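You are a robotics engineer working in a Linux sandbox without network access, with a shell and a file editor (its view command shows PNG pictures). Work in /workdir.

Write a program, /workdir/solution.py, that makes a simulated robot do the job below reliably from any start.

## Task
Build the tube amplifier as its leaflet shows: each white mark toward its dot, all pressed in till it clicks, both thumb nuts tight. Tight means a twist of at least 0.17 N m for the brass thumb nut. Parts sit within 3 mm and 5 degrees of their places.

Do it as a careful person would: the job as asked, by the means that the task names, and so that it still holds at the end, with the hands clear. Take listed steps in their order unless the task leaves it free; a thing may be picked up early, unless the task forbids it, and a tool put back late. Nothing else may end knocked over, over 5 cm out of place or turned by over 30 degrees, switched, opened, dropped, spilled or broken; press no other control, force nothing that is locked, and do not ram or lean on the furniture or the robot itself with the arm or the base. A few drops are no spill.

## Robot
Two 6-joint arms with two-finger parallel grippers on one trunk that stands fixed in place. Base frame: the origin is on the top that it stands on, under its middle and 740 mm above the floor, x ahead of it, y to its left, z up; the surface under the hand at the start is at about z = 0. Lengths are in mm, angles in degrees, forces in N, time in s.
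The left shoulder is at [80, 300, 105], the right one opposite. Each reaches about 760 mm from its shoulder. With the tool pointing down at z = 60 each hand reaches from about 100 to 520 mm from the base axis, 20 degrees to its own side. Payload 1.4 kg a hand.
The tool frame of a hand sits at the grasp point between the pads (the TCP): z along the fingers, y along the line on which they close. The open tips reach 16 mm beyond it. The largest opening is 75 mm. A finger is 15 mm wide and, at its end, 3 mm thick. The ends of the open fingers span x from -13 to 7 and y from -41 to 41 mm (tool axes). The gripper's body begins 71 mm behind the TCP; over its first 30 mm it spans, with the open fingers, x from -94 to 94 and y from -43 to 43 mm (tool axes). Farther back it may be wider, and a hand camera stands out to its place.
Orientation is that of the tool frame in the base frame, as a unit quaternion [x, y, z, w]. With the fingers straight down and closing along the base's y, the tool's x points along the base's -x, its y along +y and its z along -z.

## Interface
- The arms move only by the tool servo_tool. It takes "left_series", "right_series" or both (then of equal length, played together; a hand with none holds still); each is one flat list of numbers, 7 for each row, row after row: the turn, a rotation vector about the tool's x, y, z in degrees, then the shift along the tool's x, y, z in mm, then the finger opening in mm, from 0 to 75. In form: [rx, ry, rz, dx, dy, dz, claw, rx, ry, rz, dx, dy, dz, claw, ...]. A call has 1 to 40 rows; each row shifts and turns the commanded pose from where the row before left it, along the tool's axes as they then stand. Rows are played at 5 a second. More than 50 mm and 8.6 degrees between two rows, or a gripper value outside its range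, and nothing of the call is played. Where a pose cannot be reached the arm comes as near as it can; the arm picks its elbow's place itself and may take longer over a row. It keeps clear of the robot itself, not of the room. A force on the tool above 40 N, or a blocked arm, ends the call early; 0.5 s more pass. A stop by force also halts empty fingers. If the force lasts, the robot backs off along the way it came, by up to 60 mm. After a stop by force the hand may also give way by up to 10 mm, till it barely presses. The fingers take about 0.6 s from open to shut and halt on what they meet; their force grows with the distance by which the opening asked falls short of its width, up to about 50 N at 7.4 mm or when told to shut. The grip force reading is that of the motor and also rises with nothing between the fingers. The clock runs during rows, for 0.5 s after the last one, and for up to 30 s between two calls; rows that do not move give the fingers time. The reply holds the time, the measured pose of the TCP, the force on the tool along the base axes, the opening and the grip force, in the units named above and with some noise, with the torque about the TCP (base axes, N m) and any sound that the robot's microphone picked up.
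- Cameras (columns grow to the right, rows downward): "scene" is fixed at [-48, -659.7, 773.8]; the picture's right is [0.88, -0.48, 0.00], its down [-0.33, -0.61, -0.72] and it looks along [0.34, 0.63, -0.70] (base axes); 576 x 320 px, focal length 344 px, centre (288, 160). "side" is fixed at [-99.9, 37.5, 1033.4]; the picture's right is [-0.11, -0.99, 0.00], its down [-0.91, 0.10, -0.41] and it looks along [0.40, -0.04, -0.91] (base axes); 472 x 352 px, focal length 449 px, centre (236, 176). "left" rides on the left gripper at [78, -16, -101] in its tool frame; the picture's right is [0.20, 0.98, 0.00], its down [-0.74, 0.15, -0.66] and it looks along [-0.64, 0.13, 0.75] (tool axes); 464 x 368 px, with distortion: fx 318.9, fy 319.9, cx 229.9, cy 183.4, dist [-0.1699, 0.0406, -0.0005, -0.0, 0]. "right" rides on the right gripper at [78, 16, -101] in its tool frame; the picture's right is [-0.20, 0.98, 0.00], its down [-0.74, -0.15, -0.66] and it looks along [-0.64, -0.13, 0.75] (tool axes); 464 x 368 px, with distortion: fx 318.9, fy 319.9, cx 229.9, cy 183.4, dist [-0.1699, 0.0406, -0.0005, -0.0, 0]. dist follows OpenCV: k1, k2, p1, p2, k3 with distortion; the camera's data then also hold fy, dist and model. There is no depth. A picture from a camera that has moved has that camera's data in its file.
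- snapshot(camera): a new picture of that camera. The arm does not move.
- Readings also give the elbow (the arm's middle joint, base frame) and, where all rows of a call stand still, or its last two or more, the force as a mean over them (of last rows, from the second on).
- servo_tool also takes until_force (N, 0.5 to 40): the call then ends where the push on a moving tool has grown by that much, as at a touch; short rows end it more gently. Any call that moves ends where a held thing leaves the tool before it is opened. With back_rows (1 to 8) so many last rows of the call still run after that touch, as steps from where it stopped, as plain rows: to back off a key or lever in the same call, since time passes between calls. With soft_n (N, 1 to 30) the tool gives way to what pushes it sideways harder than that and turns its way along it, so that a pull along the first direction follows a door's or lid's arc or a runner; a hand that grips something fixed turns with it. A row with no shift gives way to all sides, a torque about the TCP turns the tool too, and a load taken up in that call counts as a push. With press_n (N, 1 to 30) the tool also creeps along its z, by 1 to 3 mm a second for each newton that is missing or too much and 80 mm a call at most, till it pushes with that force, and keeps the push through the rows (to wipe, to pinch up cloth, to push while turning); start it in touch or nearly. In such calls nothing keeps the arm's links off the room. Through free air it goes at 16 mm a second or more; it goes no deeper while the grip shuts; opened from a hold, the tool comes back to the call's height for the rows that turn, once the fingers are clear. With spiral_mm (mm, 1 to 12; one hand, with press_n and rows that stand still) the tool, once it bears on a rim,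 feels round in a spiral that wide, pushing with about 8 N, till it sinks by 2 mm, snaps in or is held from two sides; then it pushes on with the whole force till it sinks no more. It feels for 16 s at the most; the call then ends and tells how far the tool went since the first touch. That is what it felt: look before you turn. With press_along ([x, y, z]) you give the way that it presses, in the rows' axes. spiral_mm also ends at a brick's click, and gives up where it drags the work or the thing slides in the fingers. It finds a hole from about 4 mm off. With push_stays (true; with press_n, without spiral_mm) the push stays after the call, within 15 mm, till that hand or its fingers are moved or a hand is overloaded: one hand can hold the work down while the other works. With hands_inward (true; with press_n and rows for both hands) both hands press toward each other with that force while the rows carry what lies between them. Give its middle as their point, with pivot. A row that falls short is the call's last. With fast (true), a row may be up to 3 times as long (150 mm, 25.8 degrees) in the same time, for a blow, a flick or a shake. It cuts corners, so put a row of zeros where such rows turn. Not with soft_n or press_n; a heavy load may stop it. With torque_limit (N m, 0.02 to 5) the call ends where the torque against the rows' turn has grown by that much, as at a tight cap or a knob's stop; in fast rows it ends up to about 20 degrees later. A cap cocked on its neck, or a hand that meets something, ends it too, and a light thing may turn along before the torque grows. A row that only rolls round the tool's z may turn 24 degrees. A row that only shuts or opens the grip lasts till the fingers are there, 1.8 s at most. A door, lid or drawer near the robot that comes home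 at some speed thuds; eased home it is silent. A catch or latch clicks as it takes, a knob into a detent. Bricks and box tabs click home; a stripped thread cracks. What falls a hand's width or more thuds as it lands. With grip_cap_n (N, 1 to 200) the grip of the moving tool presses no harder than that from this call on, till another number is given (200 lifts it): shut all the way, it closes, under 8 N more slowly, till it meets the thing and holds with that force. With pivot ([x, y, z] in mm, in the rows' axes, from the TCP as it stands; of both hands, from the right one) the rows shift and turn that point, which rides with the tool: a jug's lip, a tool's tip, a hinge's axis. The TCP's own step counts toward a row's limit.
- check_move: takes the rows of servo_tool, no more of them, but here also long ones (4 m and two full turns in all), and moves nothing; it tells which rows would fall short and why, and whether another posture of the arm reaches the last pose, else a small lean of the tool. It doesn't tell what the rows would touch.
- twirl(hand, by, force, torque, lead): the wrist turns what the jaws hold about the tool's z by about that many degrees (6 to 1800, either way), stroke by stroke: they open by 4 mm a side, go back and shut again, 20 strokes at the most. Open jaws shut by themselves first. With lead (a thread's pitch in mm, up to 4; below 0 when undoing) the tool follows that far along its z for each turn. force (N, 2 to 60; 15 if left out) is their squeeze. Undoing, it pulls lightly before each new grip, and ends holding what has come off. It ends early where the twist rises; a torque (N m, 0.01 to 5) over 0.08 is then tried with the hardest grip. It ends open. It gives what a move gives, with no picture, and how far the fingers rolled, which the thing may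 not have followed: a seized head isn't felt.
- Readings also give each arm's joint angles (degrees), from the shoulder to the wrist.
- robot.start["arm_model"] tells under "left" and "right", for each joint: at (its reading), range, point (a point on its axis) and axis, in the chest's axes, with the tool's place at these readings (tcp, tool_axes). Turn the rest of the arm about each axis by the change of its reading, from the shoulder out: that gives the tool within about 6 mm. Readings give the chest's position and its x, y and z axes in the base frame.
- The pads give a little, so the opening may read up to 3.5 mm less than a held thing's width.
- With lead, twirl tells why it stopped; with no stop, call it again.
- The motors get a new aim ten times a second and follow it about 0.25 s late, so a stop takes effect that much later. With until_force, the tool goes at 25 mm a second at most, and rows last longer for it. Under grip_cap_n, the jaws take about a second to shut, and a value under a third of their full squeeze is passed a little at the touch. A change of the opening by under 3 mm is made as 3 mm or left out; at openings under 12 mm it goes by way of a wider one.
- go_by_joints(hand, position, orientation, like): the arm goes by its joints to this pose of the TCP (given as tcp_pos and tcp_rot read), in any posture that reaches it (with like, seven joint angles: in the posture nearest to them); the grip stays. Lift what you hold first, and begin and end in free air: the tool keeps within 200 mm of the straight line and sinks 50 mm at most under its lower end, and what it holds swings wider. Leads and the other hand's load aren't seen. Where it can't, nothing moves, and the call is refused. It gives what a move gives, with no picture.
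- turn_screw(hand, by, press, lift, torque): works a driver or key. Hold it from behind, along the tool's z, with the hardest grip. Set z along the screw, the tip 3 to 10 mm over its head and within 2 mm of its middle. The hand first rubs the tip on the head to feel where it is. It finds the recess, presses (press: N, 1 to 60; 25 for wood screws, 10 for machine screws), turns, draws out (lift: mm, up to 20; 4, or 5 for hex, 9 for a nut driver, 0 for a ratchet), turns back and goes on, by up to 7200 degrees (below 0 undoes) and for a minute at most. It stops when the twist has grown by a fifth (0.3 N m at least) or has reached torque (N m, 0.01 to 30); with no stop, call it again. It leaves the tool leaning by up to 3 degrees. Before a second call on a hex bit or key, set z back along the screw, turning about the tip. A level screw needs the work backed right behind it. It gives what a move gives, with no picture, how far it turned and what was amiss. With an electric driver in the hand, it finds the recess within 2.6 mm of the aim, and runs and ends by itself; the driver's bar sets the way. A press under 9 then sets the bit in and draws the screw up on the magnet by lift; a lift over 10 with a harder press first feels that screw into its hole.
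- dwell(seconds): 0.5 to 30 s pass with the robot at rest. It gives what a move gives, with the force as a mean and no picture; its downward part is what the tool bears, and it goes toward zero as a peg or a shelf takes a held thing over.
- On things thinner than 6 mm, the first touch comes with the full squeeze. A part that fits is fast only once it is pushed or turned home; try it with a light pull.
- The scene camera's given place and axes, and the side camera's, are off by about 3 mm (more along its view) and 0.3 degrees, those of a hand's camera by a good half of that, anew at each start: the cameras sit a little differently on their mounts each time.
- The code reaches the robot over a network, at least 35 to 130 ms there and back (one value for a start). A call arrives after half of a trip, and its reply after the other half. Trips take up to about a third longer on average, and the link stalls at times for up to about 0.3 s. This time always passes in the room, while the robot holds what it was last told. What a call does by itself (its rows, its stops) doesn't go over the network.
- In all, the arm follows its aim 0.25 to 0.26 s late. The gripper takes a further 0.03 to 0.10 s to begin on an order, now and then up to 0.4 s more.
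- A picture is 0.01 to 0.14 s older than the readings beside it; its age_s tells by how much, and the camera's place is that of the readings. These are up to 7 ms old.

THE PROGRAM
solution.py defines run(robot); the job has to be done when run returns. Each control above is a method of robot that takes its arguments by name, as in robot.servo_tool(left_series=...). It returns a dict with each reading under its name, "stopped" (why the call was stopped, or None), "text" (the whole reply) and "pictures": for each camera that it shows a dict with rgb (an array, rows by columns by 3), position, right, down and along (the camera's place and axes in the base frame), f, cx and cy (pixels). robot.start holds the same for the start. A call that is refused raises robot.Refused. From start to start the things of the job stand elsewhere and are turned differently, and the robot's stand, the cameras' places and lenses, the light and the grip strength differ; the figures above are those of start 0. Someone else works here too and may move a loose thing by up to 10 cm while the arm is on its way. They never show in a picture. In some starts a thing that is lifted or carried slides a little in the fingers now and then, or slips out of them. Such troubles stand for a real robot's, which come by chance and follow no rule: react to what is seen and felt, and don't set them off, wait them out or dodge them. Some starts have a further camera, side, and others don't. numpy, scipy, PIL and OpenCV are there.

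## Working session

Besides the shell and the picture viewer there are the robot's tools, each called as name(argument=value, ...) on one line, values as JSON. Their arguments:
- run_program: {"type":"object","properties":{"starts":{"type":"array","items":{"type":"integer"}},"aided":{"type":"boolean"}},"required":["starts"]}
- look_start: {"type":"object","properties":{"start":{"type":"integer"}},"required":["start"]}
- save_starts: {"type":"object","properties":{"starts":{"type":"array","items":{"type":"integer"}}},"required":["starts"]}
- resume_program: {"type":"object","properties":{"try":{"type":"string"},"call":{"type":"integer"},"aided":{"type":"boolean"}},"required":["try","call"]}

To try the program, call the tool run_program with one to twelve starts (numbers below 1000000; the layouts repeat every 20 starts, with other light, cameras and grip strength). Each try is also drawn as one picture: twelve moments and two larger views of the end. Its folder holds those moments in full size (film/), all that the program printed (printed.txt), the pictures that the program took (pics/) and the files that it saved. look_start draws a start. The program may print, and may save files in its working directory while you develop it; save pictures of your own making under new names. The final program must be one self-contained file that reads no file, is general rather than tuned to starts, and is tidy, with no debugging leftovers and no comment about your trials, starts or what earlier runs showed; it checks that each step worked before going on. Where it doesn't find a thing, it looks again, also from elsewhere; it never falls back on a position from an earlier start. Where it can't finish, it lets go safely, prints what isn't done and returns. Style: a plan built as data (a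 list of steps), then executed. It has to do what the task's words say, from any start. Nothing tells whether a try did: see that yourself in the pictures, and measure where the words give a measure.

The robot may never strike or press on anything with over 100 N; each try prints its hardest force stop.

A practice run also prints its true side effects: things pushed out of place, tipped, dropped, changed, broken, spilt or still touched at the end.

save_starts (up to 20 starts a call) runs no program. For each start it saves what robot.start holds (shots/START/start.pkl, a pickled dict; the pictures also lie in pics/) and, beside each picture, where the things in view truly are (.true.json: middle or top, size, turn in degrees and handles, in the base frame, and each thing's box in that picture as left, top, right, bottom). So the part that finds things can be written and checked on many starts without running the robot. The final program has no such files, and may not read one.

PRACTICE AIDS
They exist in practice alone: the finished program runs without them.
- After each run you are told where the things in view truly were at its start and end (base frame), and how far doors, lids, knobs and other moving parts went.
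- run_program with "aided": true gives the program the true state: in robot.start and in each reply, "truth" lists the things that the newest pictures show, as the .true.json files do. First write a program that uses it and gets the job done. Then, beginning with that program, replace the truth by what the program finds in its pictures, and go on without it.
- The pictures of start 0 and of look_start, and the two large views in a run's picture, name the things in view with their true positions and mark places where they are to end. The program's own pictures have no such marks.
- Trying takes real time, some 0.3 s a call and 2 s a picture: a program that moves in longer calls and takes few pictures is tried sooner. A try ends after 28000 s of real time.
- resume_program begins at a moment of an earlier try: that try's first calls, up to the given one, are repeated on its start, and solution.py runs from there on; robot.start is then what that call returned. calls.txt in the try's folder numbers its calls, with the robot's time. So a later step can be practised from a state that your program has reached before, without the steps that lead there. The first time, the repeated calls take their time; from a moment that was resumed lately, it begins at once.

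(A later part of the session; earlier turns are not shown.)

run_program(starts=[264,265,266,267,268,269,270,271,272,5814,5815,5816], aided=true)

```text
start 264: the program ran to its end; ended at 1731 s after 1033 calls; force stops 0; side effects: none; picture: runs/054_start264/film.png
truly, at the start (base frame, mm): amplifier chassis middle [350.0, -27.0, 97.0], turned -89.0 degrees; guard bar middle [198.0, -29.0, 24.0], turned -89.0 degrees; output transformer middle [409.0, 352.0, 47.0], turned -72.0 degrees; can capacitor middle [411.0, 277.0, 49.0], turned -86.0 degrees; red-based power tube middle [412.0, 202.0, 58.0], turned -100.0 degrees; control knob middle [254.0, 350.0, 20.0], turned -114.0 degrees; output transformer middle [420.0, -329.0, 47.0], turned -67.0 degrees; can capacitor middle [421.0, -404.0, 49.0], turned -81.0 degrees; red-based power tube middle [418.0, -254.0, 58.0], turned -95.0 degrees; control knob middle [266.0, -406.0, 20.0], turned -109.0 degrees; black-based rectifier tube middle [343.0, -255.0, 64.0], turned -62.0 degrees; small tube middle [337.0, 201.0, 37.0], turned -76.0 degrees; tube shield middle [256.0, 275.0, 36.0], turned -90.0 degrees; small tube middle [336.0, 276.0, 37.0], turned -104.0 degrees; tube shield middle [265.0, -331.0, 36.0], turned -118.0 degrees; small tube middle [345.0, -330.0, 37.0], turned -71.0 degrees
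truly, at the end (base frame, mm): amplifier chassis middle [350.0, -27.0, 97.0], turned -89.0 degrees; guard bar middle [353.0, -26.0, 176.0], turned -89.0 degrees; output transformer middle [411.0, 89.0, 96.0], turned -88.0 degrees; can capacitor middle [412.0, 14.0, 98.0], turned -89.0 degrees; red-based power tube middle [351.0, 38.0, 107.0], turned -89.0 degrees; control knob middle [286.0, 97.0, 72.0], turned -90.0 degrees; output transformer middle [414.0, -141.0, 96.0], turned -89.0 degrees; can capacitor middle [413.0, -66.0, 98.0], turned -88.0 degrees; red-based power tube middle [353.0, -92.0, 107.0], turned -89.0 degrees; control knob middle [290.0, -153.0, 72.0], turned -90.0 degrees; black-based rectifier tube middle [352.0, -27.0, 113.0], turned -90.0 degrees; small tube middle [290.0, -28.0, 88.0], turned -75.0 degrees; tube shield middle [290.0, 28.0, 93.0], turned -101.0 degrees; small tube middle [290.0, 28.0, 88.0], turned -95.0 degrees; tube shield middle [290.0, -28.0, 93.0], turned -121.0 degrees; small tube middle [291.0, -84.0, 88.0], turned -81.0 degrees
fit the middle shield: the shield is not where it was

start 265: the program ran to its end; ended at 1534 s after 946 calls; force stops 0; side effects: none; picture: runs/054_start265/film.png
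truly, at the start (base frame, mm): amplifier chassis middle [359.0, -33.0, 97.0], turned -91.0 degrees; guard bar middle [207.0, -30.0, 24.0], turned -91.0 degrees; output transformer middle [434.0, 343.0, 47.0], turned -74.0 degrees; can capacitor middle [432.0, 268.0, 49.0], turned -88.0 degrees; red-based power tube middle [430.0, 193.0, 58.0], turned -102.0 degrees; control knob middle [279.0, 347.0, 20.0], turned -116.0 degrees; output transformer middle [417.0, -338.0, 47.0], turned -69.0 degrees; can capacitor middle [415.0, -413.0, 49.0], turned -83.0 degrees; red-based power tube middle [418.0, -263.0, 58.0], turned -97.0 degrees; control knob middle [260.0, -409.0, 20.0], turned -111.0 degrees; black-based rectifier tube middle [343.0, -261.0, 64.0], turned -64.0 degrees; small tube middle [355.0, 195.0, 37.0], turned -78.0 degrees; tube shield middle [277.0, 272.0, 36.0], turned -92.0 degrees; small tube middle [357.0, 270.0, 37.0], turned -106.0 degrees; tube shield middle [262.0, -334.0, 36.0], turned -120.0 degrees; small tube middle [342.0, -336.0, 37.0], turned -73.0 degrees
truly, at the end (base frame, mm): amplifier chassis middle [359.0, -34.0, 97.0], turned -91.0 degrees; guard bar middle [361.0, -33.0, 176.0], turned -92.0 degrees; output transformer middle [424.0, 80.0, 96.0], turned -91.0 degrees; can capacitor middle [423.0, 5.0, 99.0], turned -92.0 degrees; red-based power tube middle [363.0, 31.0, 107.0], turned -91.0 degrees; control knob middle [301.0, 93.0, 72.0], turned -91.0 degrees; output transformer middle [418.0, -150.0, 96.0], turned -92.0 degrees; can capacitor middle [420.0, -75.0, 98.0], turned -92.0 degrees; red-based power tube middle [360.0, -99.0, 107.0], turned -91.0 degrees; control knob middle [294.0, -157.0, 72.0], turned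 -91.0 degrees; black-based rectifier tube middle [361.0, -34.0, 113.0], turned -92.0 degrees; small tube middle [299.0, -32.0, 88.0], turned -77.0 degrees; tube shield middle [301.0, 24.0, 93.0], turned -82.0 degrees; small tube middle [301.0, 24.0, 88.0], turned -97.0 degrees; tube shield middle [299.0, -32.0, 93.0], turned -140.0 degrees; small tube middle [298.0, -88.0, 88.0], turned -85.0 degrees

start 266: the program ran to its end; ended at 1540 s after 962 calls; force stops 0; side effects: none; picture: runs/054_start266/film.png
truly, at the start (base frame, mm): amplifier chassis middle [355.0, -30.0, 97.0], turned -90.0 degrees; guard bar middle [203.0, -30.0, 24.0], turned -90.0 degrees; output transformer middle [420.0, 348.0, 47.0], turned -73.0 degrees; can capacitor middle [420.0, 273.0, 49.0], turned -87.0 degrees; red-based power tube middle [420.0, 198.0, 58.0], turned -101.0 degrees; control knob middle [265.0, 348.0, 20.0], turned -115.0 degrees; output transformer middle [420.0, -333.0, 47.0], turned -68.0 degrees; can capacitor middle [420.0, -408.0, 49.0], turned -82.0 degrees; red-based power tube middle [420.0, -258.0, 58.0], turned -96.0 degrees; control knob middle [265.0, -408.0, 20.0], turned -110.0 degrees; black-based rectifier tube middle [345.0, -258.0, 64.0], turned -63.0 degrees; small tube middle [345.0, 198.0, 37.0], turned -77.0 degrees; tube shield middle [265.0, 273.0, 36.0], turned -91.0 degrees; small tube middle [345.0, 273.0, 37.0], turned -105.0 degrees; tube shield middle [265.0, -333.0, 36.0], turned -119.0 degrees; small tube middle [345.0, -333.0, 37.0], turned -72.0 degrees
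truly, at the end (base frame, mm): amplifier chassis middle [355.0, -30.0, 97.0], turned -90.0 degrees; guard bar middle [358.0, -31.0, 176.0], turned -90.0 degrees; output transformer middle [417.0, 85.0, 96.0], turned -89.0 degrees; can capacitor middle [418.0, 10.0, 98.0], turned -90.0 degrees; red-based power tube middle [357.0, 35.0, 107.0], turned -90.0 degrees; output transformer middle [417.0, -145.0, 96.0], turned -90.0 degrees; can capacitor middle [417.0, -70.0, 98.0], turned -89.0 degrees; red-based power tube middle [357.0, -95.0, 107.0], turned -90.0 degrees; control knob middle [293.0, -155.0, 72.0], turned -90.0 degrees; black-based rectifier tube middle [357.0, -30.0, 113.0], turned -91.0 degrees; small tube middle [295.0, -30.0, 88.0], turned -76.0 degrees; tube shield middle [295.0, 26.0, 93.0], turned -91.0 degrees; small tube middle [295.0, 26.0, 88.0], turned -95.0 degrees; tube shield middle [295.0, -30.0, 93.0], turned -119.0 degrees; small tube middle [295.0, -86.0, 88.0], turned -83.0 degrees; tube shield middle [295.0, -86.0, 93.0], turned -97.0 degrees

start 267: the program ran to its end; ended at 1492 s after 937 calls; force stops 0; side effects: none; picture: runs/054_start267/film.png
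truly, at the start (base frame, mm): amplifier chassis middle [355.0, -30.0, 97.0], turned -90.0 degrees; guard bar middle [203.0, -30.0, 24.0], turned -90.0 degrees; output transformer middle [420.0, 348.0, 47.0], turned -73.0 degrees; can capacitor middle [420.0, 273.0, 49.0], turned -87.0 degrees; red-based power tube middle [420.0, 198.0, 58.0], turned -101.0 degrees; control knob middle [265.0, 348.0, 20.0], turned -115.0 degrees; output transformer middle [420.0, -333.0, 47.0], turned -68.0 degrees; can capacitor middle [420.0, -408.0, 49.0], turned -82.0 degrees; red-based power tube middle [420.0, -258.0, 58.0], turned -96.0 degrees; control knob middle [265.0, -408.0, 20.0], turned -110.0 degrees; black-based rectifier tube middle [345.0, -258.0, 64.0], turned -63.0 degrees; small tube middle [345.0, 198.0, 37.0], turned -77.0 degrees; tube shield middle [265.0, 273.0, 36.0], turned -91.0 degrees; small tube middle [345.0, 273.0, 37.0], turned -105.0 degrees; tube shield middle [265.0, -333.0, 36.0], turned -119.0 degrees; small tube middle [345.0, -333.0, 37.0], turned -72.0 degrees
truly, at the end (base frame, mm): amplifier chassis middle [355.0, -30.0, 97.0], turned -90.0 degrees; guard bar middle [357.0, -30.0, 176.0], turned -90.0 degrees; output transformer middle [417.0, 85.0, 96.0], turned -89.0 degrees; can capacitor middle [418.0, 10.0, 98.0], turned -90.0 degrees; red-based power tube middle [357.0, 35.0, 107.0], turned -90.0 degrees; control knob middle [293.0, 95.0, 72.0], turned -90.0 degrees; output transformer middle [417.0, -145.0, 96.0], turned -90.0 degrees; can capacitor middle [417.0, -70.0, 98.0], turned -88.0 degrees; red-based power tube middle [357.0, -95.0, 107.0], turned -90.0 degrees; control knob middle [293.0, -155.0, 72.0], turned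 -90.0 degrees; black-based rectifier tube middle [357.0, -30.0, 113.0], turned -90.0 degrees; small tube middle [295.0, -30.0, 88.0], turned -77.0 degrees; tube shield middle [295.0, 26.0, 93.0], turned -91.0 degrees; small tube middle [295.0, 26.0, 88.0], turned -95.0 degrees; tube shield middle [295.0, -30.0, 93.0], turned -129.0 degrees; small tube middle [295.0, -86.0, 88.0], turned -82.0 degrees

start 268: the program ran to its end; ended at 1609 s after 983 calls; force stops 0; side effects: none; picture: runs/054_start268/film.png
truly, at the start (base frame, mm): amplifier chassis middle [355.0, -30.0, 97.0], turned -90.0 degrees; guard bar middle [203.0, -30.0, 24.0], turned -90.0 degrees; output transformer middle [420.0, 348.0, 47.0], turned -73.0 degrees; can capacitor middle [420.0, 273.0, 49.0], turned -87.0 degrees; red-based power tube middle [420.0, 198.0, 58.0], turned -101.0 degrees; control knob middle [265.0, 348.0, 20.0], turned -115.0 degrees; output transformer middle [420.0, -333.0, 47.0], turned -68.0 degrees; can capacitor middle [420.0, -408.0, 49.0], turned -82.0 degrees; red-based power tube middle [420.0, -258.0, 58.0], turned -96.0 degrees; control knob middle [265.0, -408.0, 20.0], turned -110.0 degrees; black-based rectifier tube middle [345.0, -258.0, 64.0], turned -63.0 degrees; small tube middle [345.0, 198.0, 37.0], turned -77.0 degrees; tube shield middle [265.0, 273.0, 36.0], turned -91.0 degrees; small tube middle [345.0, 273.0, 37.0], turned -105.0 degrees; tube shield middle [265.0, -333.0, 36.0], turned -119.0 degrees; small tube middle [345.0, -333.0, 37.0], turned -72.0 degrees
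truly, at the end (base frame, mm): amplifier chassis middle [355.0, -30.0, 97.0], turned -90.0 degrees; guard bar middle [357.0, -30.0, 176.0], turned -90.0 degrees; output transformer middle [417.0, 85.0, 96.0], turned -90.0 degrees; can capacitor middle [417.0, 10.0, 98.0], turned -91.0 degrees; red-based power tube middle [357.0, 35.0, 107.0], turned -90.0 degrees; control knob middle [293.0, 95.0, 72.0], turned -90.0 degrees; output transformer middle [417.0, -145.0, 96.0], turned -91.0 degrees; can capacitor middle [417.0, -70.0, 98.0], turned -90.0 degrees; red-based power tube middle [357.0, -95.0, 107.0], turned -89.0 degrees; control knob middle [293.0, -155.0, 72.0], turned -89.0 degrees; black-based rectifier tube middle [357.0, -30.0, 113.0], turned -90.0 degrees; small tube middle [295.0, -30.0, 88.0], turned -76.0 degrees; tube shield middle [295.0, 26.0, 93.0], turned -91.0 degrees; small tube middle [295.0, 26.0, 88.0], turned -95.0 degrees; tube shield middle [295.0, -30.0, 93.0], turned -139.0 degrees; small tube middle [295.0, -86.0, 88.0], turned -85.0 degrees

start 269: the program ran to its end; ended at 1906 s after 926 calls; force stops 0; side effects: none; picture: runs/054_start269/film.png
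truly, at the start (base frame, mm): amplifier chassis middle [346.0, -14.0, 97.0], turned -89.0 degrees; guard bar middle [194.0, -18.0, 24.0], turned -89.0 degrees; output transformer middle [401.0, 365.0, 47.0], turned -72.0 degrees; can capacitor middle [403.0, 290.0, 49.0], turned -86.0 degrees; red-based power tube middle [405.0, 215.0, 58.0], turned -100.0 degrees; control knob middle [247.0, 361.0, 20.0], turned -114.0 degrees; output transformer middle [419.0, -316.0, 47.0], turned -67.0 degrees; can capacitor middle [421.0, -391.0, 49.0], turned -81.0 degrees; red-based power tube middle [417.0, -241.0, 58.0], turned -95.0 degrees; control knob middle [266.0, -394.0, 20.0], turned -109.0 degrees; black-based rectifier tube middle [342.0, -243.0, 64.0], turned -62.0 degrees; small tube middle [330.0, 213.0, 37.0], turned -76.0 degrees; tube shield middle [248.0, 286.0, 36.0], turned -90.0 degrees; small tube middle [328.0, 288.0, 37.0], turned -104.0 degrees; tube shield middle [264.0, -319.0, 36.0], turned -118.0 degrees; small tube middle [344.0, -317.0, 37.0], turned -71.0 degrees
truly, at the end (base frame, mm): amplifier chassis middle [346.0, -14.0, 97.0], turned -89.0 degrees; guard bar middle [194.0, -18.0, 24.0], turned -89.0 degrees; output transformer middle [405.0, 102.0, 96.0], turned -88.0 degrees; can capacitor middle [410.0, -53.0, 98.0], turned -88.0 degrees; red-based power tube middle [346.0, 51.0, 107.0], turned -89.0 degrees; control knob middle [247.0, 361.0, 20.0], turned -114.0 degrees; output transformer middle [411.0, -128.0, 96.0], turned -89.0 degrees; can capacitor middle [408.0, 27.0, 99.0], turned -88.0 degrees; red-based power tube middle [350.0, -79.0, 107.0], turned -89.0 degrees; control knob middle [266.0, -394.0, 20.0], turned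 -109.0 degrees; black-based rectifier tube middle [348.0, -14.0, 113.0], turned -90.0 degrees; small tube middle [286.0, -16.0, 88.0], turned -75.0 degrees; tube shield middle [175.0, 318.0, 36.0], turned -88.0 degrees; small tube middle [285.0, 40.0, 88.0], turned -94.0 degrees; tube shield middle [286.0, -16.0, 93.0], turned -137.0 degrees; small tube middle [288.0, -72.0, 88.0], turned -82.0 degrees
fit the right capacitor: stopped in row 8 (right hand): the held thing left the tool; the commanded pose is now the measured one
fit the right capacitor: a power tube is not where it was
fit the right capacitor: the power tube is not where it was
fit the left capacitor: the capacitor is not where it was
fit the left power tube: the power tube is not where it was
fit the left shield: the shield is not where it was
fit the left shield: there is no way to hold the shield
fit the left shield: there is no way to hold the shield
fit the left shield: there is no way to hold the shield
fit the left shield: there is no way to hold the shield
fit the left shield: there is no way to hold the shield
fit the left shield: there is no way to hold the shield
fit the left shield: there is no way to hold the shield
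fit the left shield: there is no way to hold the shield
fit the left shield: there is no way to hold the shield
not done: fit the left shield
not done: fit the right knob
not done: fit the left knob
not done: fit the guard bar
not done: fit the right thumb nut
not done: fit the left thumb nut

start 270: the program ran to its end; ended at 1680 s after 1033 calls; force stops 0; side effects: none; picture: runs/054_start270/film.png
truly, at the start (base frame, mm): amplifier chassis middle [341.0, -14.0, 97.0], turned -87.0 degrees; guard bar middle [190.0, -22.0, 24.0], turned -87.0 degrees; output transformer middle [385.0, 367.0, 47.0], turned -70.0 degrees; can capacitor middle [389.0, 292.0, 49.0], turned -84.0 degrees; red-based power tube middle [393.0, 217.0, 58.0], turned -98.0 degrees; control knob middle [230.0, 358.0, 20.0], turned -112.0 degrees; output transformer middle [423.0, -313.0, 47.0], turned -65.0 degrees; can capacitor middle [428.0, -388.0, 49.0], turned -79.0 degrees; red-based power tube middle [419.0, -238.0, 58.0], turned -93.0 degrees; control knob middle [273.0, -396.0, 20.0], turned -107.0 degrees; black-based rectifier tube middle [344.0, -242.0, 64.0], turned -60.0 degrees; small tube middle [319.0, 213.0, 37.0], turned -74.0 degrees; tube shield middle [234.0, 284.0, 36.0], turned -88.0 degrees; small tube middle [314.0, 288.0, 37.0], turned -102.0 degrees; tube shield middle [269.0, -321.0, 36.0], turned -116.0 degrees; small tube middle [348.0, -317.0, 37.0], turned -69.0 degrees
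truly, at the end (base frame, mm): amplifier chassis middle [342.0, -14.0, 97.0], turned -87.0 degrees; guard bar middle [345.0, -13.0, 176.0], turned -87.0 degrees; output transformer middle [398.0, 104.0, 96.0], turned -86.0 degrees; can capacitor middle [402.0, 30.0, 98.0], turned -87.0 degrees; red-based power tube middle [340.0, 51.0, 107.0], turned -86.0 degrees; control knob middle [273.0, 108.0, 72.0], turned -87.0 degrees; output transformer middle [410.0, -125.0, 96.0], turned -86.0 degrees; can capacitor middle [407.0, -50.0, 98.0], turned -85.0 degrees; red-based power tube middle [348.0, -79.0, 107.0], turned -87.0 degrees; control knob middle [287.0, -142.0, 72.0], turned -87.0 degrees; black-based rectifier tube middle [344.0, -14.0, 113.0], turned -87.0 degrees; small tube middle [282.0, -17.0, 88.0], turned -72.0 degrees; tube shield middle [279.0, 39.0, 93.0], turned -108.0 degrees; small tube middle [279.0, 39.0, 88.0], turned -92.0 degrees; tube shield middle [282.0, -17.0, 93.0], turned -95.0 degrees; small tube middle [285.0, -73.0, 88.0], turned -80.0 degrees
fit the right thumb nut: the right hand has no room to turn the nut

start 271: the program ran to its end; ended at 1544 s after 968 calls; force stops 0; side effects: none; picture: runs/054_start271/film.png
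truly, at the start (base frame, mm): amplifier chassis middle [350.0, -29.0, 97.0], turned -90.0 degrees; guard bar middle [198.0, -29.0, 24.0], turned -90.0 degrees; output transformer middle [414.0, 349.0, 47.0], turned -73.0 degrees; can capacitor middle [414.0, 274.0, 49.0], turned -87.0 degrees; red-based power tube middle [414.0, 199.0, 58.0], turned -101.0 degrees; control knob middle [259.0, 349.0, 20.0], turned -115.0 degrees; output transformer middle [416.0, -332.0, 47.0], turned -68.0 degrees; can capacitor middle [416.0, -407.0, 49.0], turned -82.0 degrees; red-based power tube middle [415.0, -257.0, 58.0], turned -96.0 degrees; control knob middle [261.0, -407.0, 20.0], turned -110.0 degrees; black-based rectifier tube middle [340.0, -257.0, 64.0], turned -63.0 degrees; small tube middle [339.0, 199.0, 37.0], turned -77.0 degrees; tube shield middle [259.0, 274.0, 36.0], turned -91.0 degrees; small tube middle [339.0, 274.0, 37.0], turned -105.0 degrees; tube shield middle [261.0, -332.0, 36.0], turned -119.0 degrees; small tube middle [341.0, -332.0, 37.0], turned -72.0 degrees
truly, at the end (base frame, mm): amplifier chassis middle [350.0, -29.0, 97.0], turned -90.0 degrees; guard bar middle [352.0, -29.0, 176.0], turned -90.0 degrees; output transformer middle [412.0, 86.0, 96.0], turned -89.0 degrees; can capacitor middle [413.0, 11.0, 99.0], turned -91.0 degrees; red-based power tube middle [352.0, 36.0, 107.0], turned -90.0 degrees; control knob middle [288.0, 96.0, 72.0], turned -90.0 degrees; output transformer middle [412.0, -144.0, 96.0], turned -90.0 degrees; can capacitor middle [413.0, -69.0, 99.0], turned -90.0 degrees; red-based power tube middle [352.0, -94.0, 107.0], turned -90.0 degrees; control knob middle [288.0, -154.0, 72.0], turned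 -90.0 degrees; black-based rectifier tube middle [352.0, -29.0, 113.0], turned -90.0 degrees; small tube middle [290.0, -29.0, 88.0], turned -76.0 degrees; tube shield middle [290.0, 27.0, 93.0], turned -91.0 degrees; small tube middle [290.0, 27.0, 88.0], turned -95.0 degrees; tube shield middle [290.0, -29.0, 93.0], turned -139.0 degrees; small tube middle [290.0, -85.0, 88.0], turned -82.0 degrees
fit the left thumb nut: the thumb nut is not where it was
fit the left thumb nut: left hand out of reach, approached as far as the arm can: row 29 (row 29: the arm would meet the other arm; short by 17.0 mm and 4.0 degrees)

start 272: the program ran to its end; ended at 1622 s after 983 calls; force stops 0; side effects: none; picture: runs/054_start272/film.png
truly, at the start (base frame, mm): amplifier chassis middle [351.0, -36.0, 97.0], turned -89.0 degrees; guard bar middle [199.0, -38.0, 24.0], turned -89.0 degrees; output transformer middle [411.0, 342.0, 47.0], turned -72.0 degrees; can capacitor middle [412.0, 267.0, 49.0], turned -86.0 degrees; red-based power tube middle [413.0, 192.0, 58.0], turned -100.0 degrees; control knob middle [256.0, 341.0, 20.0], turned -114.0 degrees; output transformer middle [419.0, -338.0, 47.0], turned -67.0 degrees; can capacitor middle [420.0, -413.0, 49.0], turned -81.0 degrees; red-based power tube middle [418.0, -263.0, 58.0], turned -95.0 degrees; control knob middle [265.0, -415.0, 20.0], turned -109.0 degrees; black-based rectifier tube middle [343.0, -264.0, 64.0], turned -62.0 degrees; small tube middle [338.0, 192.0, 37.0], turned -76.0 degrees; tube shield middle [257.0, 266.0, 36.0], turned -90.0 degrees; small tube middle [337.0, 267.0, 37.0], turned -104.0 degrees; tube shield middle [264.0, -340.0, 36.0], turned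 -118.0 degrees; small tube middle [344.0, -339.0, 37.0], turned -71.0 degrees
truly, at the end (base frame, mm): amplifier chassis middle [351.0, -36.0, 97.0], turned -89.0 degrees; guard bar middle [353.0, -36.0, 176.0], turned -90.0 degrees; output transformer middle [411.0, 79.0, 96.0], turned -88.0 degrees; can capacitor middle [413.0, 5.0, 99.0], turned -89.0 degrees; red-based power tube middle [352.0, 29.0, 107.0], turned -89.0 degrees; control knob middle [287.0, 88.0, 72.0], turned -89.0 degrees; output transformer middle [414.0, -150.0, 96.0], turned -88.0 degrees; can capacitor middle [413.0, -75.0, 98.0], turned -89.0 degrees; red-based power tube middle [353.0, -101.0, 107.0], turned -89.0 degrees; control knob middle [290.0, -162.0, 72.0], turned -89.0 degrees; black-based rectifier tube middle [353.0, -36.0, 113.0], turned -90.0 degrees; small tube middle [291.0, -37.0, 88.0], turned -76.0 degrees; tube shield middle [290.0, 19.0, 93.0], turned -76.0 degrees; small tube middle [290.0, 19.0, 88.0], turned -94.0 degrees; tube shield middle [291.0, -37.0, 93.0], turned -128.0 degrees; small tube middle [291.0, -93.0, 88.0], turned -82.0 degrees

start 5814: the program ran to its end; ended at 742 s after 513 calls; force stops 0; side effects: tube shield1 is still touched; picture: runs/054_start5814/film.png
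truly, at the start (base frame, mm): amplifier chassis middle [355.0, -30.0, 97.0], turned -90.0 degrees; guard bar middle [203.0, -30.0, 24.0], turned -90.0 degrees; output transformer middle [420.0, 348.0, 47.0], turned -73.0 degrees; can capacitor middle [420.0, 273.0, 49.0], turned -87.0 degrees; red-based power tube middle [420.0, 198.0, 58.0], turned -101.0 degrees; control knob middle [265.0, 348.0, 20.0], turned -115.0 degrees; output transformer middle [420.0, -333.0, 47.0], turned -68.0 degrees; can capacitor middle [420.0, -408.0, 49.0], turned -82.0 degrees; red-based power tube middle [420.0, -258.0, 58.0], turned -96.0 degrees; control knob middle [265.0, -408.0, 20.0], turned -110.0 degrees; black-based rectifier tube middle [345.0, -258.0, 64.0], turned -63.0 degrees; small tube middle [345.0, 198.0, 37.0], turned -77.0 degrees; tube shield middle [265.0, 273.0, 36.0], turned -91.0 degrees; small tube middle [345.0, 273.0, 37.0], turned -105.0 degrees; tube shield middle [265.0, -333.0, 36.0], turned -119.0 degrees; small tube middle [345.0, -333.0, 37.0], turned -72.0 degrees
truly, at the end (base frame, mm): amplifier chassis middle [355.0, -30.0, 97.0], turned -90.0 degrees; guard bar middle [203.0, -30.0, 24.0], turned -90.0 degrees; output transformer middle [417.0, 85.0, 96.0], turned -90.0 degrees; can capacitor middle [418.0, 10.0, 99.0], turned -90.0 degrees; red-based power tube middle [357.0, 35.0, 107.0], turned -90.0 degrees; control knob middle [265.0, 348.0, 20.0], turned -115.0 degrees; output transformer middle [417.0, -145.0, 96.0], turned -90.0 degrees; can capacitor middle [417.0, -70.0, 98.0], turned -90.0 degrees; red-based power tube middle [357.0, -95.0, 107.0], turned -90.0 degrees; control knob middle [265.0, -408.0, 20.0], turned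 -110.0 degrees; black-based rectifier tube middle [357.0, -30.0, 113.0], turned -90.0 degrees; small tube middle [295.0, -30.0, 88.0], turned -77.0 degrees; tube shield middle [265.0, 273.0, 36.0], turned -91.0 degrees; small tube middle [295.0, 26.0, 88.0], turned -95.0 degrees; tube shield middle [295.0, -86.0, 153.0], turned -159.0 degrees; small tube middle [295.0, -86.0, 88.0], turned -85.0 degrees
fit the right shield: this shield does not click there

start 5815: the program ran to its end; ended at 694 s after 449 calls; force stops 0; side effects: tube shield0 is still touched; picture: runs/054_start5815/film.png
truly, at the start (base frame, mm): amplifier chassis middle [355.0, -30.0, 97.0], turned -90.0 degrees; guard bar middle [203.0, -30.0, 24.0], turned -90.0 degrees; output transformer middle [420.0, 348.0, 47.0], turned -73.0 degrees; can capacitor middle [420.0, 273.0, 49.0], turned -87.0 degrees; red-based power tube middle [420.0, 198.0, 58.0], turned -101.0 degrees; control knob middle [265.0, 348.0, 20.0], turned -115.0 degrees; output transformer middle [420.0, -333.0, 47.0], turned -68.0 degrees; can capacitor middle [420.0, -408.0, 49.0], turned -82.0 degrees; red-based power tube middle [420.0, -258.0, 58.0], turned -96.0 degrees; control knob middle [265.0, -408.0, 20.0], turned -110.0 degrees; black-based rectifier tube middle [345.0, -258.0, 64.0], turned -63.0 degrees; small tube middle [345.0, 198.0, 37.0], turned -77.0 degrees; tube shield middle [265.0, 273.0, 36.0], turned -91.0 degrees; small tube middle [345.0, 273.0, 37.0], turned -105.0 degrees; tube shield middle [265.0, -333.0, 36.0], turned -119.0 degrees; small tube middle [345.0, -333.0, 37.0], turned -72.0 degrees
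truly, at the end (base frame, mm): amplifier chassis middle [355.0, -30.0, 97.0], turned -90.0 degrees; guard bar middle [203.0, -30.0, 24.0], turned -90.0 degrees; output transformer middle [417.0, 85.0, 96.0], turned -89.0 degrees; can capacitor middle [417.0, 10.0, 98.0], turned -90.0 degrees; red-based power tube middle [357.0, 35.0, 107.0], turned -89.0 degrees; control knob middle [265.0, 348.0, 20.0], turned -115.0 degrees; output transformer middle [417.0, -145.0, 96.0], turned -91.0 degrees; can capacitor middle [417.0, -70.0, 98.0], turned -90.0 degrees; red-based power tube middle [357.0, -95.0, 107.0], turned -90.0 degrees; control knob middle [265.0, -408.0, 20.0], turned -110.0 degrees; black-based rectifier tube middle [357.0, -30.0, 113.0], turned -90.0 degrees; small tube middle [295.0, -30.0, 88.0], turned -76.0 degrees; tube shield middle [296.0, -86.0, 153.0], turned -110.0 degrees; small tube middle [295.0, 26.0, 88.0], turned -95.0 degrees; tube shield middle [265.0, -333.0, 36.0], turned -119.0 degrees; small tube middle [295.0, -86.0, 88.0], turned -83.0 degrees
fit the right shield: this shield does not click there

start 5816: the program ran to its end; ended at 4318 s after 1610 calls; force stops 0; side effects: none; picture: runs/054_start5816/film.png
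truly, at the start (base frame, mm): amplifier chassis middle [355.0, -30.0, 97.0], turned -90.0 degrees; guard bar middle [203.0, -30.0, 24.0], turned -90.0 degrees; output transformer middle [420.0, 348.0, 47.0], turned -73.0 degrees; can capacitor middle [420.0, 273.0, 49.0], turned -87.0 degrees; red-based power tube middle [420.0, 198.0, 58.0], turned -101.0 degrees; control knob middle [265.0, 348.0, 20.0], turned -115.0 degrees; output transformer middle [420.0, -333.0, 47.0], turned -68.0 degrees; can capacitor middle [420.0, -408.0, 49.0], turned -82.0 degrees; red-based power tube middle [420.0, -258.0, 58.0], turned -96.0 degrees; control knob middle [265.0, -408.0, 20.0], turned -110.0 degrees; black-based rectifier tube middle [345.0, -258.0, 64.0], turned -63.0 degrees; small tube middle [345.0, 198.0, 37.0], turned -77.0 degrees; tube shield middle [265.0, 273.0, 36.0], turned -91.0 degrees; small tube middle [345.0, 273.0, 37.0], turned -105.0 degrees; tube shield middle [265.0, -333.0, 36.0], turned -119.0 degrees; small tube middle [345.0, -333.0, 37.0], turned -72.0 degrees
truly, at the end (base frame, mm): amplifier chassis middle [355.0, -30.0, 97.0], turned -90.0 degrees; guard bar middle [203.0, -30.0, 24.0], turned -90.0 degrees; output transformer middle [515.0, 382.0, 36.0], turned -69.0 degrees; can capacitor middle [420.0, 273.0, 49.0], turned -87.0 degrees; red-based power tube middle [420.0, 198.0, 58.0], turned -101.0 degrees; control knob middle [265.0, 348.0, 20.0], turned -115.0 degrees; output transformer middle [420.0, -333.0, 47.0], turned -68.0 degrees; can capacitor middle [420.0, -408.0, 49.0], turned -82.0 degrees; red-based power tube middle [420.0, -258.0, 58.0], turned -96.0 degrees; control knob middle [265.0, -408.0, 20.0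], turned -110.0 degrees; black-based rectifier tube middle [345.0, -258.0, 64.0], turned -63.0 degrees; small tube middle [345.0, 198.0, 37.0], turned -77.0 degrees; tube shield middle [265.0, 273.0, 36.0], turned -91.0 degrees; small tube middle [345.0, 273.0, 37.0], turned -105.0 degrees; tube shield middle [265.0, -333.0, 36.0], turned -119.0 degrees; small tube middle [345.0, -333.0, 37.0], turned -72.0 degrees
fit the left transformer: stopped in row 4 (left hand): the held thing left the tool; the commanded pose is now the measured one
fit the left transformer: a transformer is not to be found
fit the left transformer: a transformer is not to be found
fit the left transformer: a transformer is not to be found
fit the left transformer: the fallen transformer is not where it was
fit the left transformer: a transformer is not to be found
fit the left transformer: a transformer is not to be found
fit the left transformer: a transformer is not to be found
fit the left transformer: a transformer is not to be found
fit the left transformer: a transformer is not to be found
not done: fit the left transformer
not done: fit the right transformer
not done: fit the right capacitor
not done: fit the left capacitor
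not done: fit the left power tube
not done: fit the rectifier tube
not done: fit the right power tube
not done: fit the right small tube
not done: fit the left small tube
not done: fit the middle small tube
not done: fit the left shield
not done: fit the middle shield
not done: fit the right shield
not done: fit the right knob
not done: fit the left knob
not done: fit the guard bar
not done: fit the right thumb nut
not done: fit the left thumb nut
```

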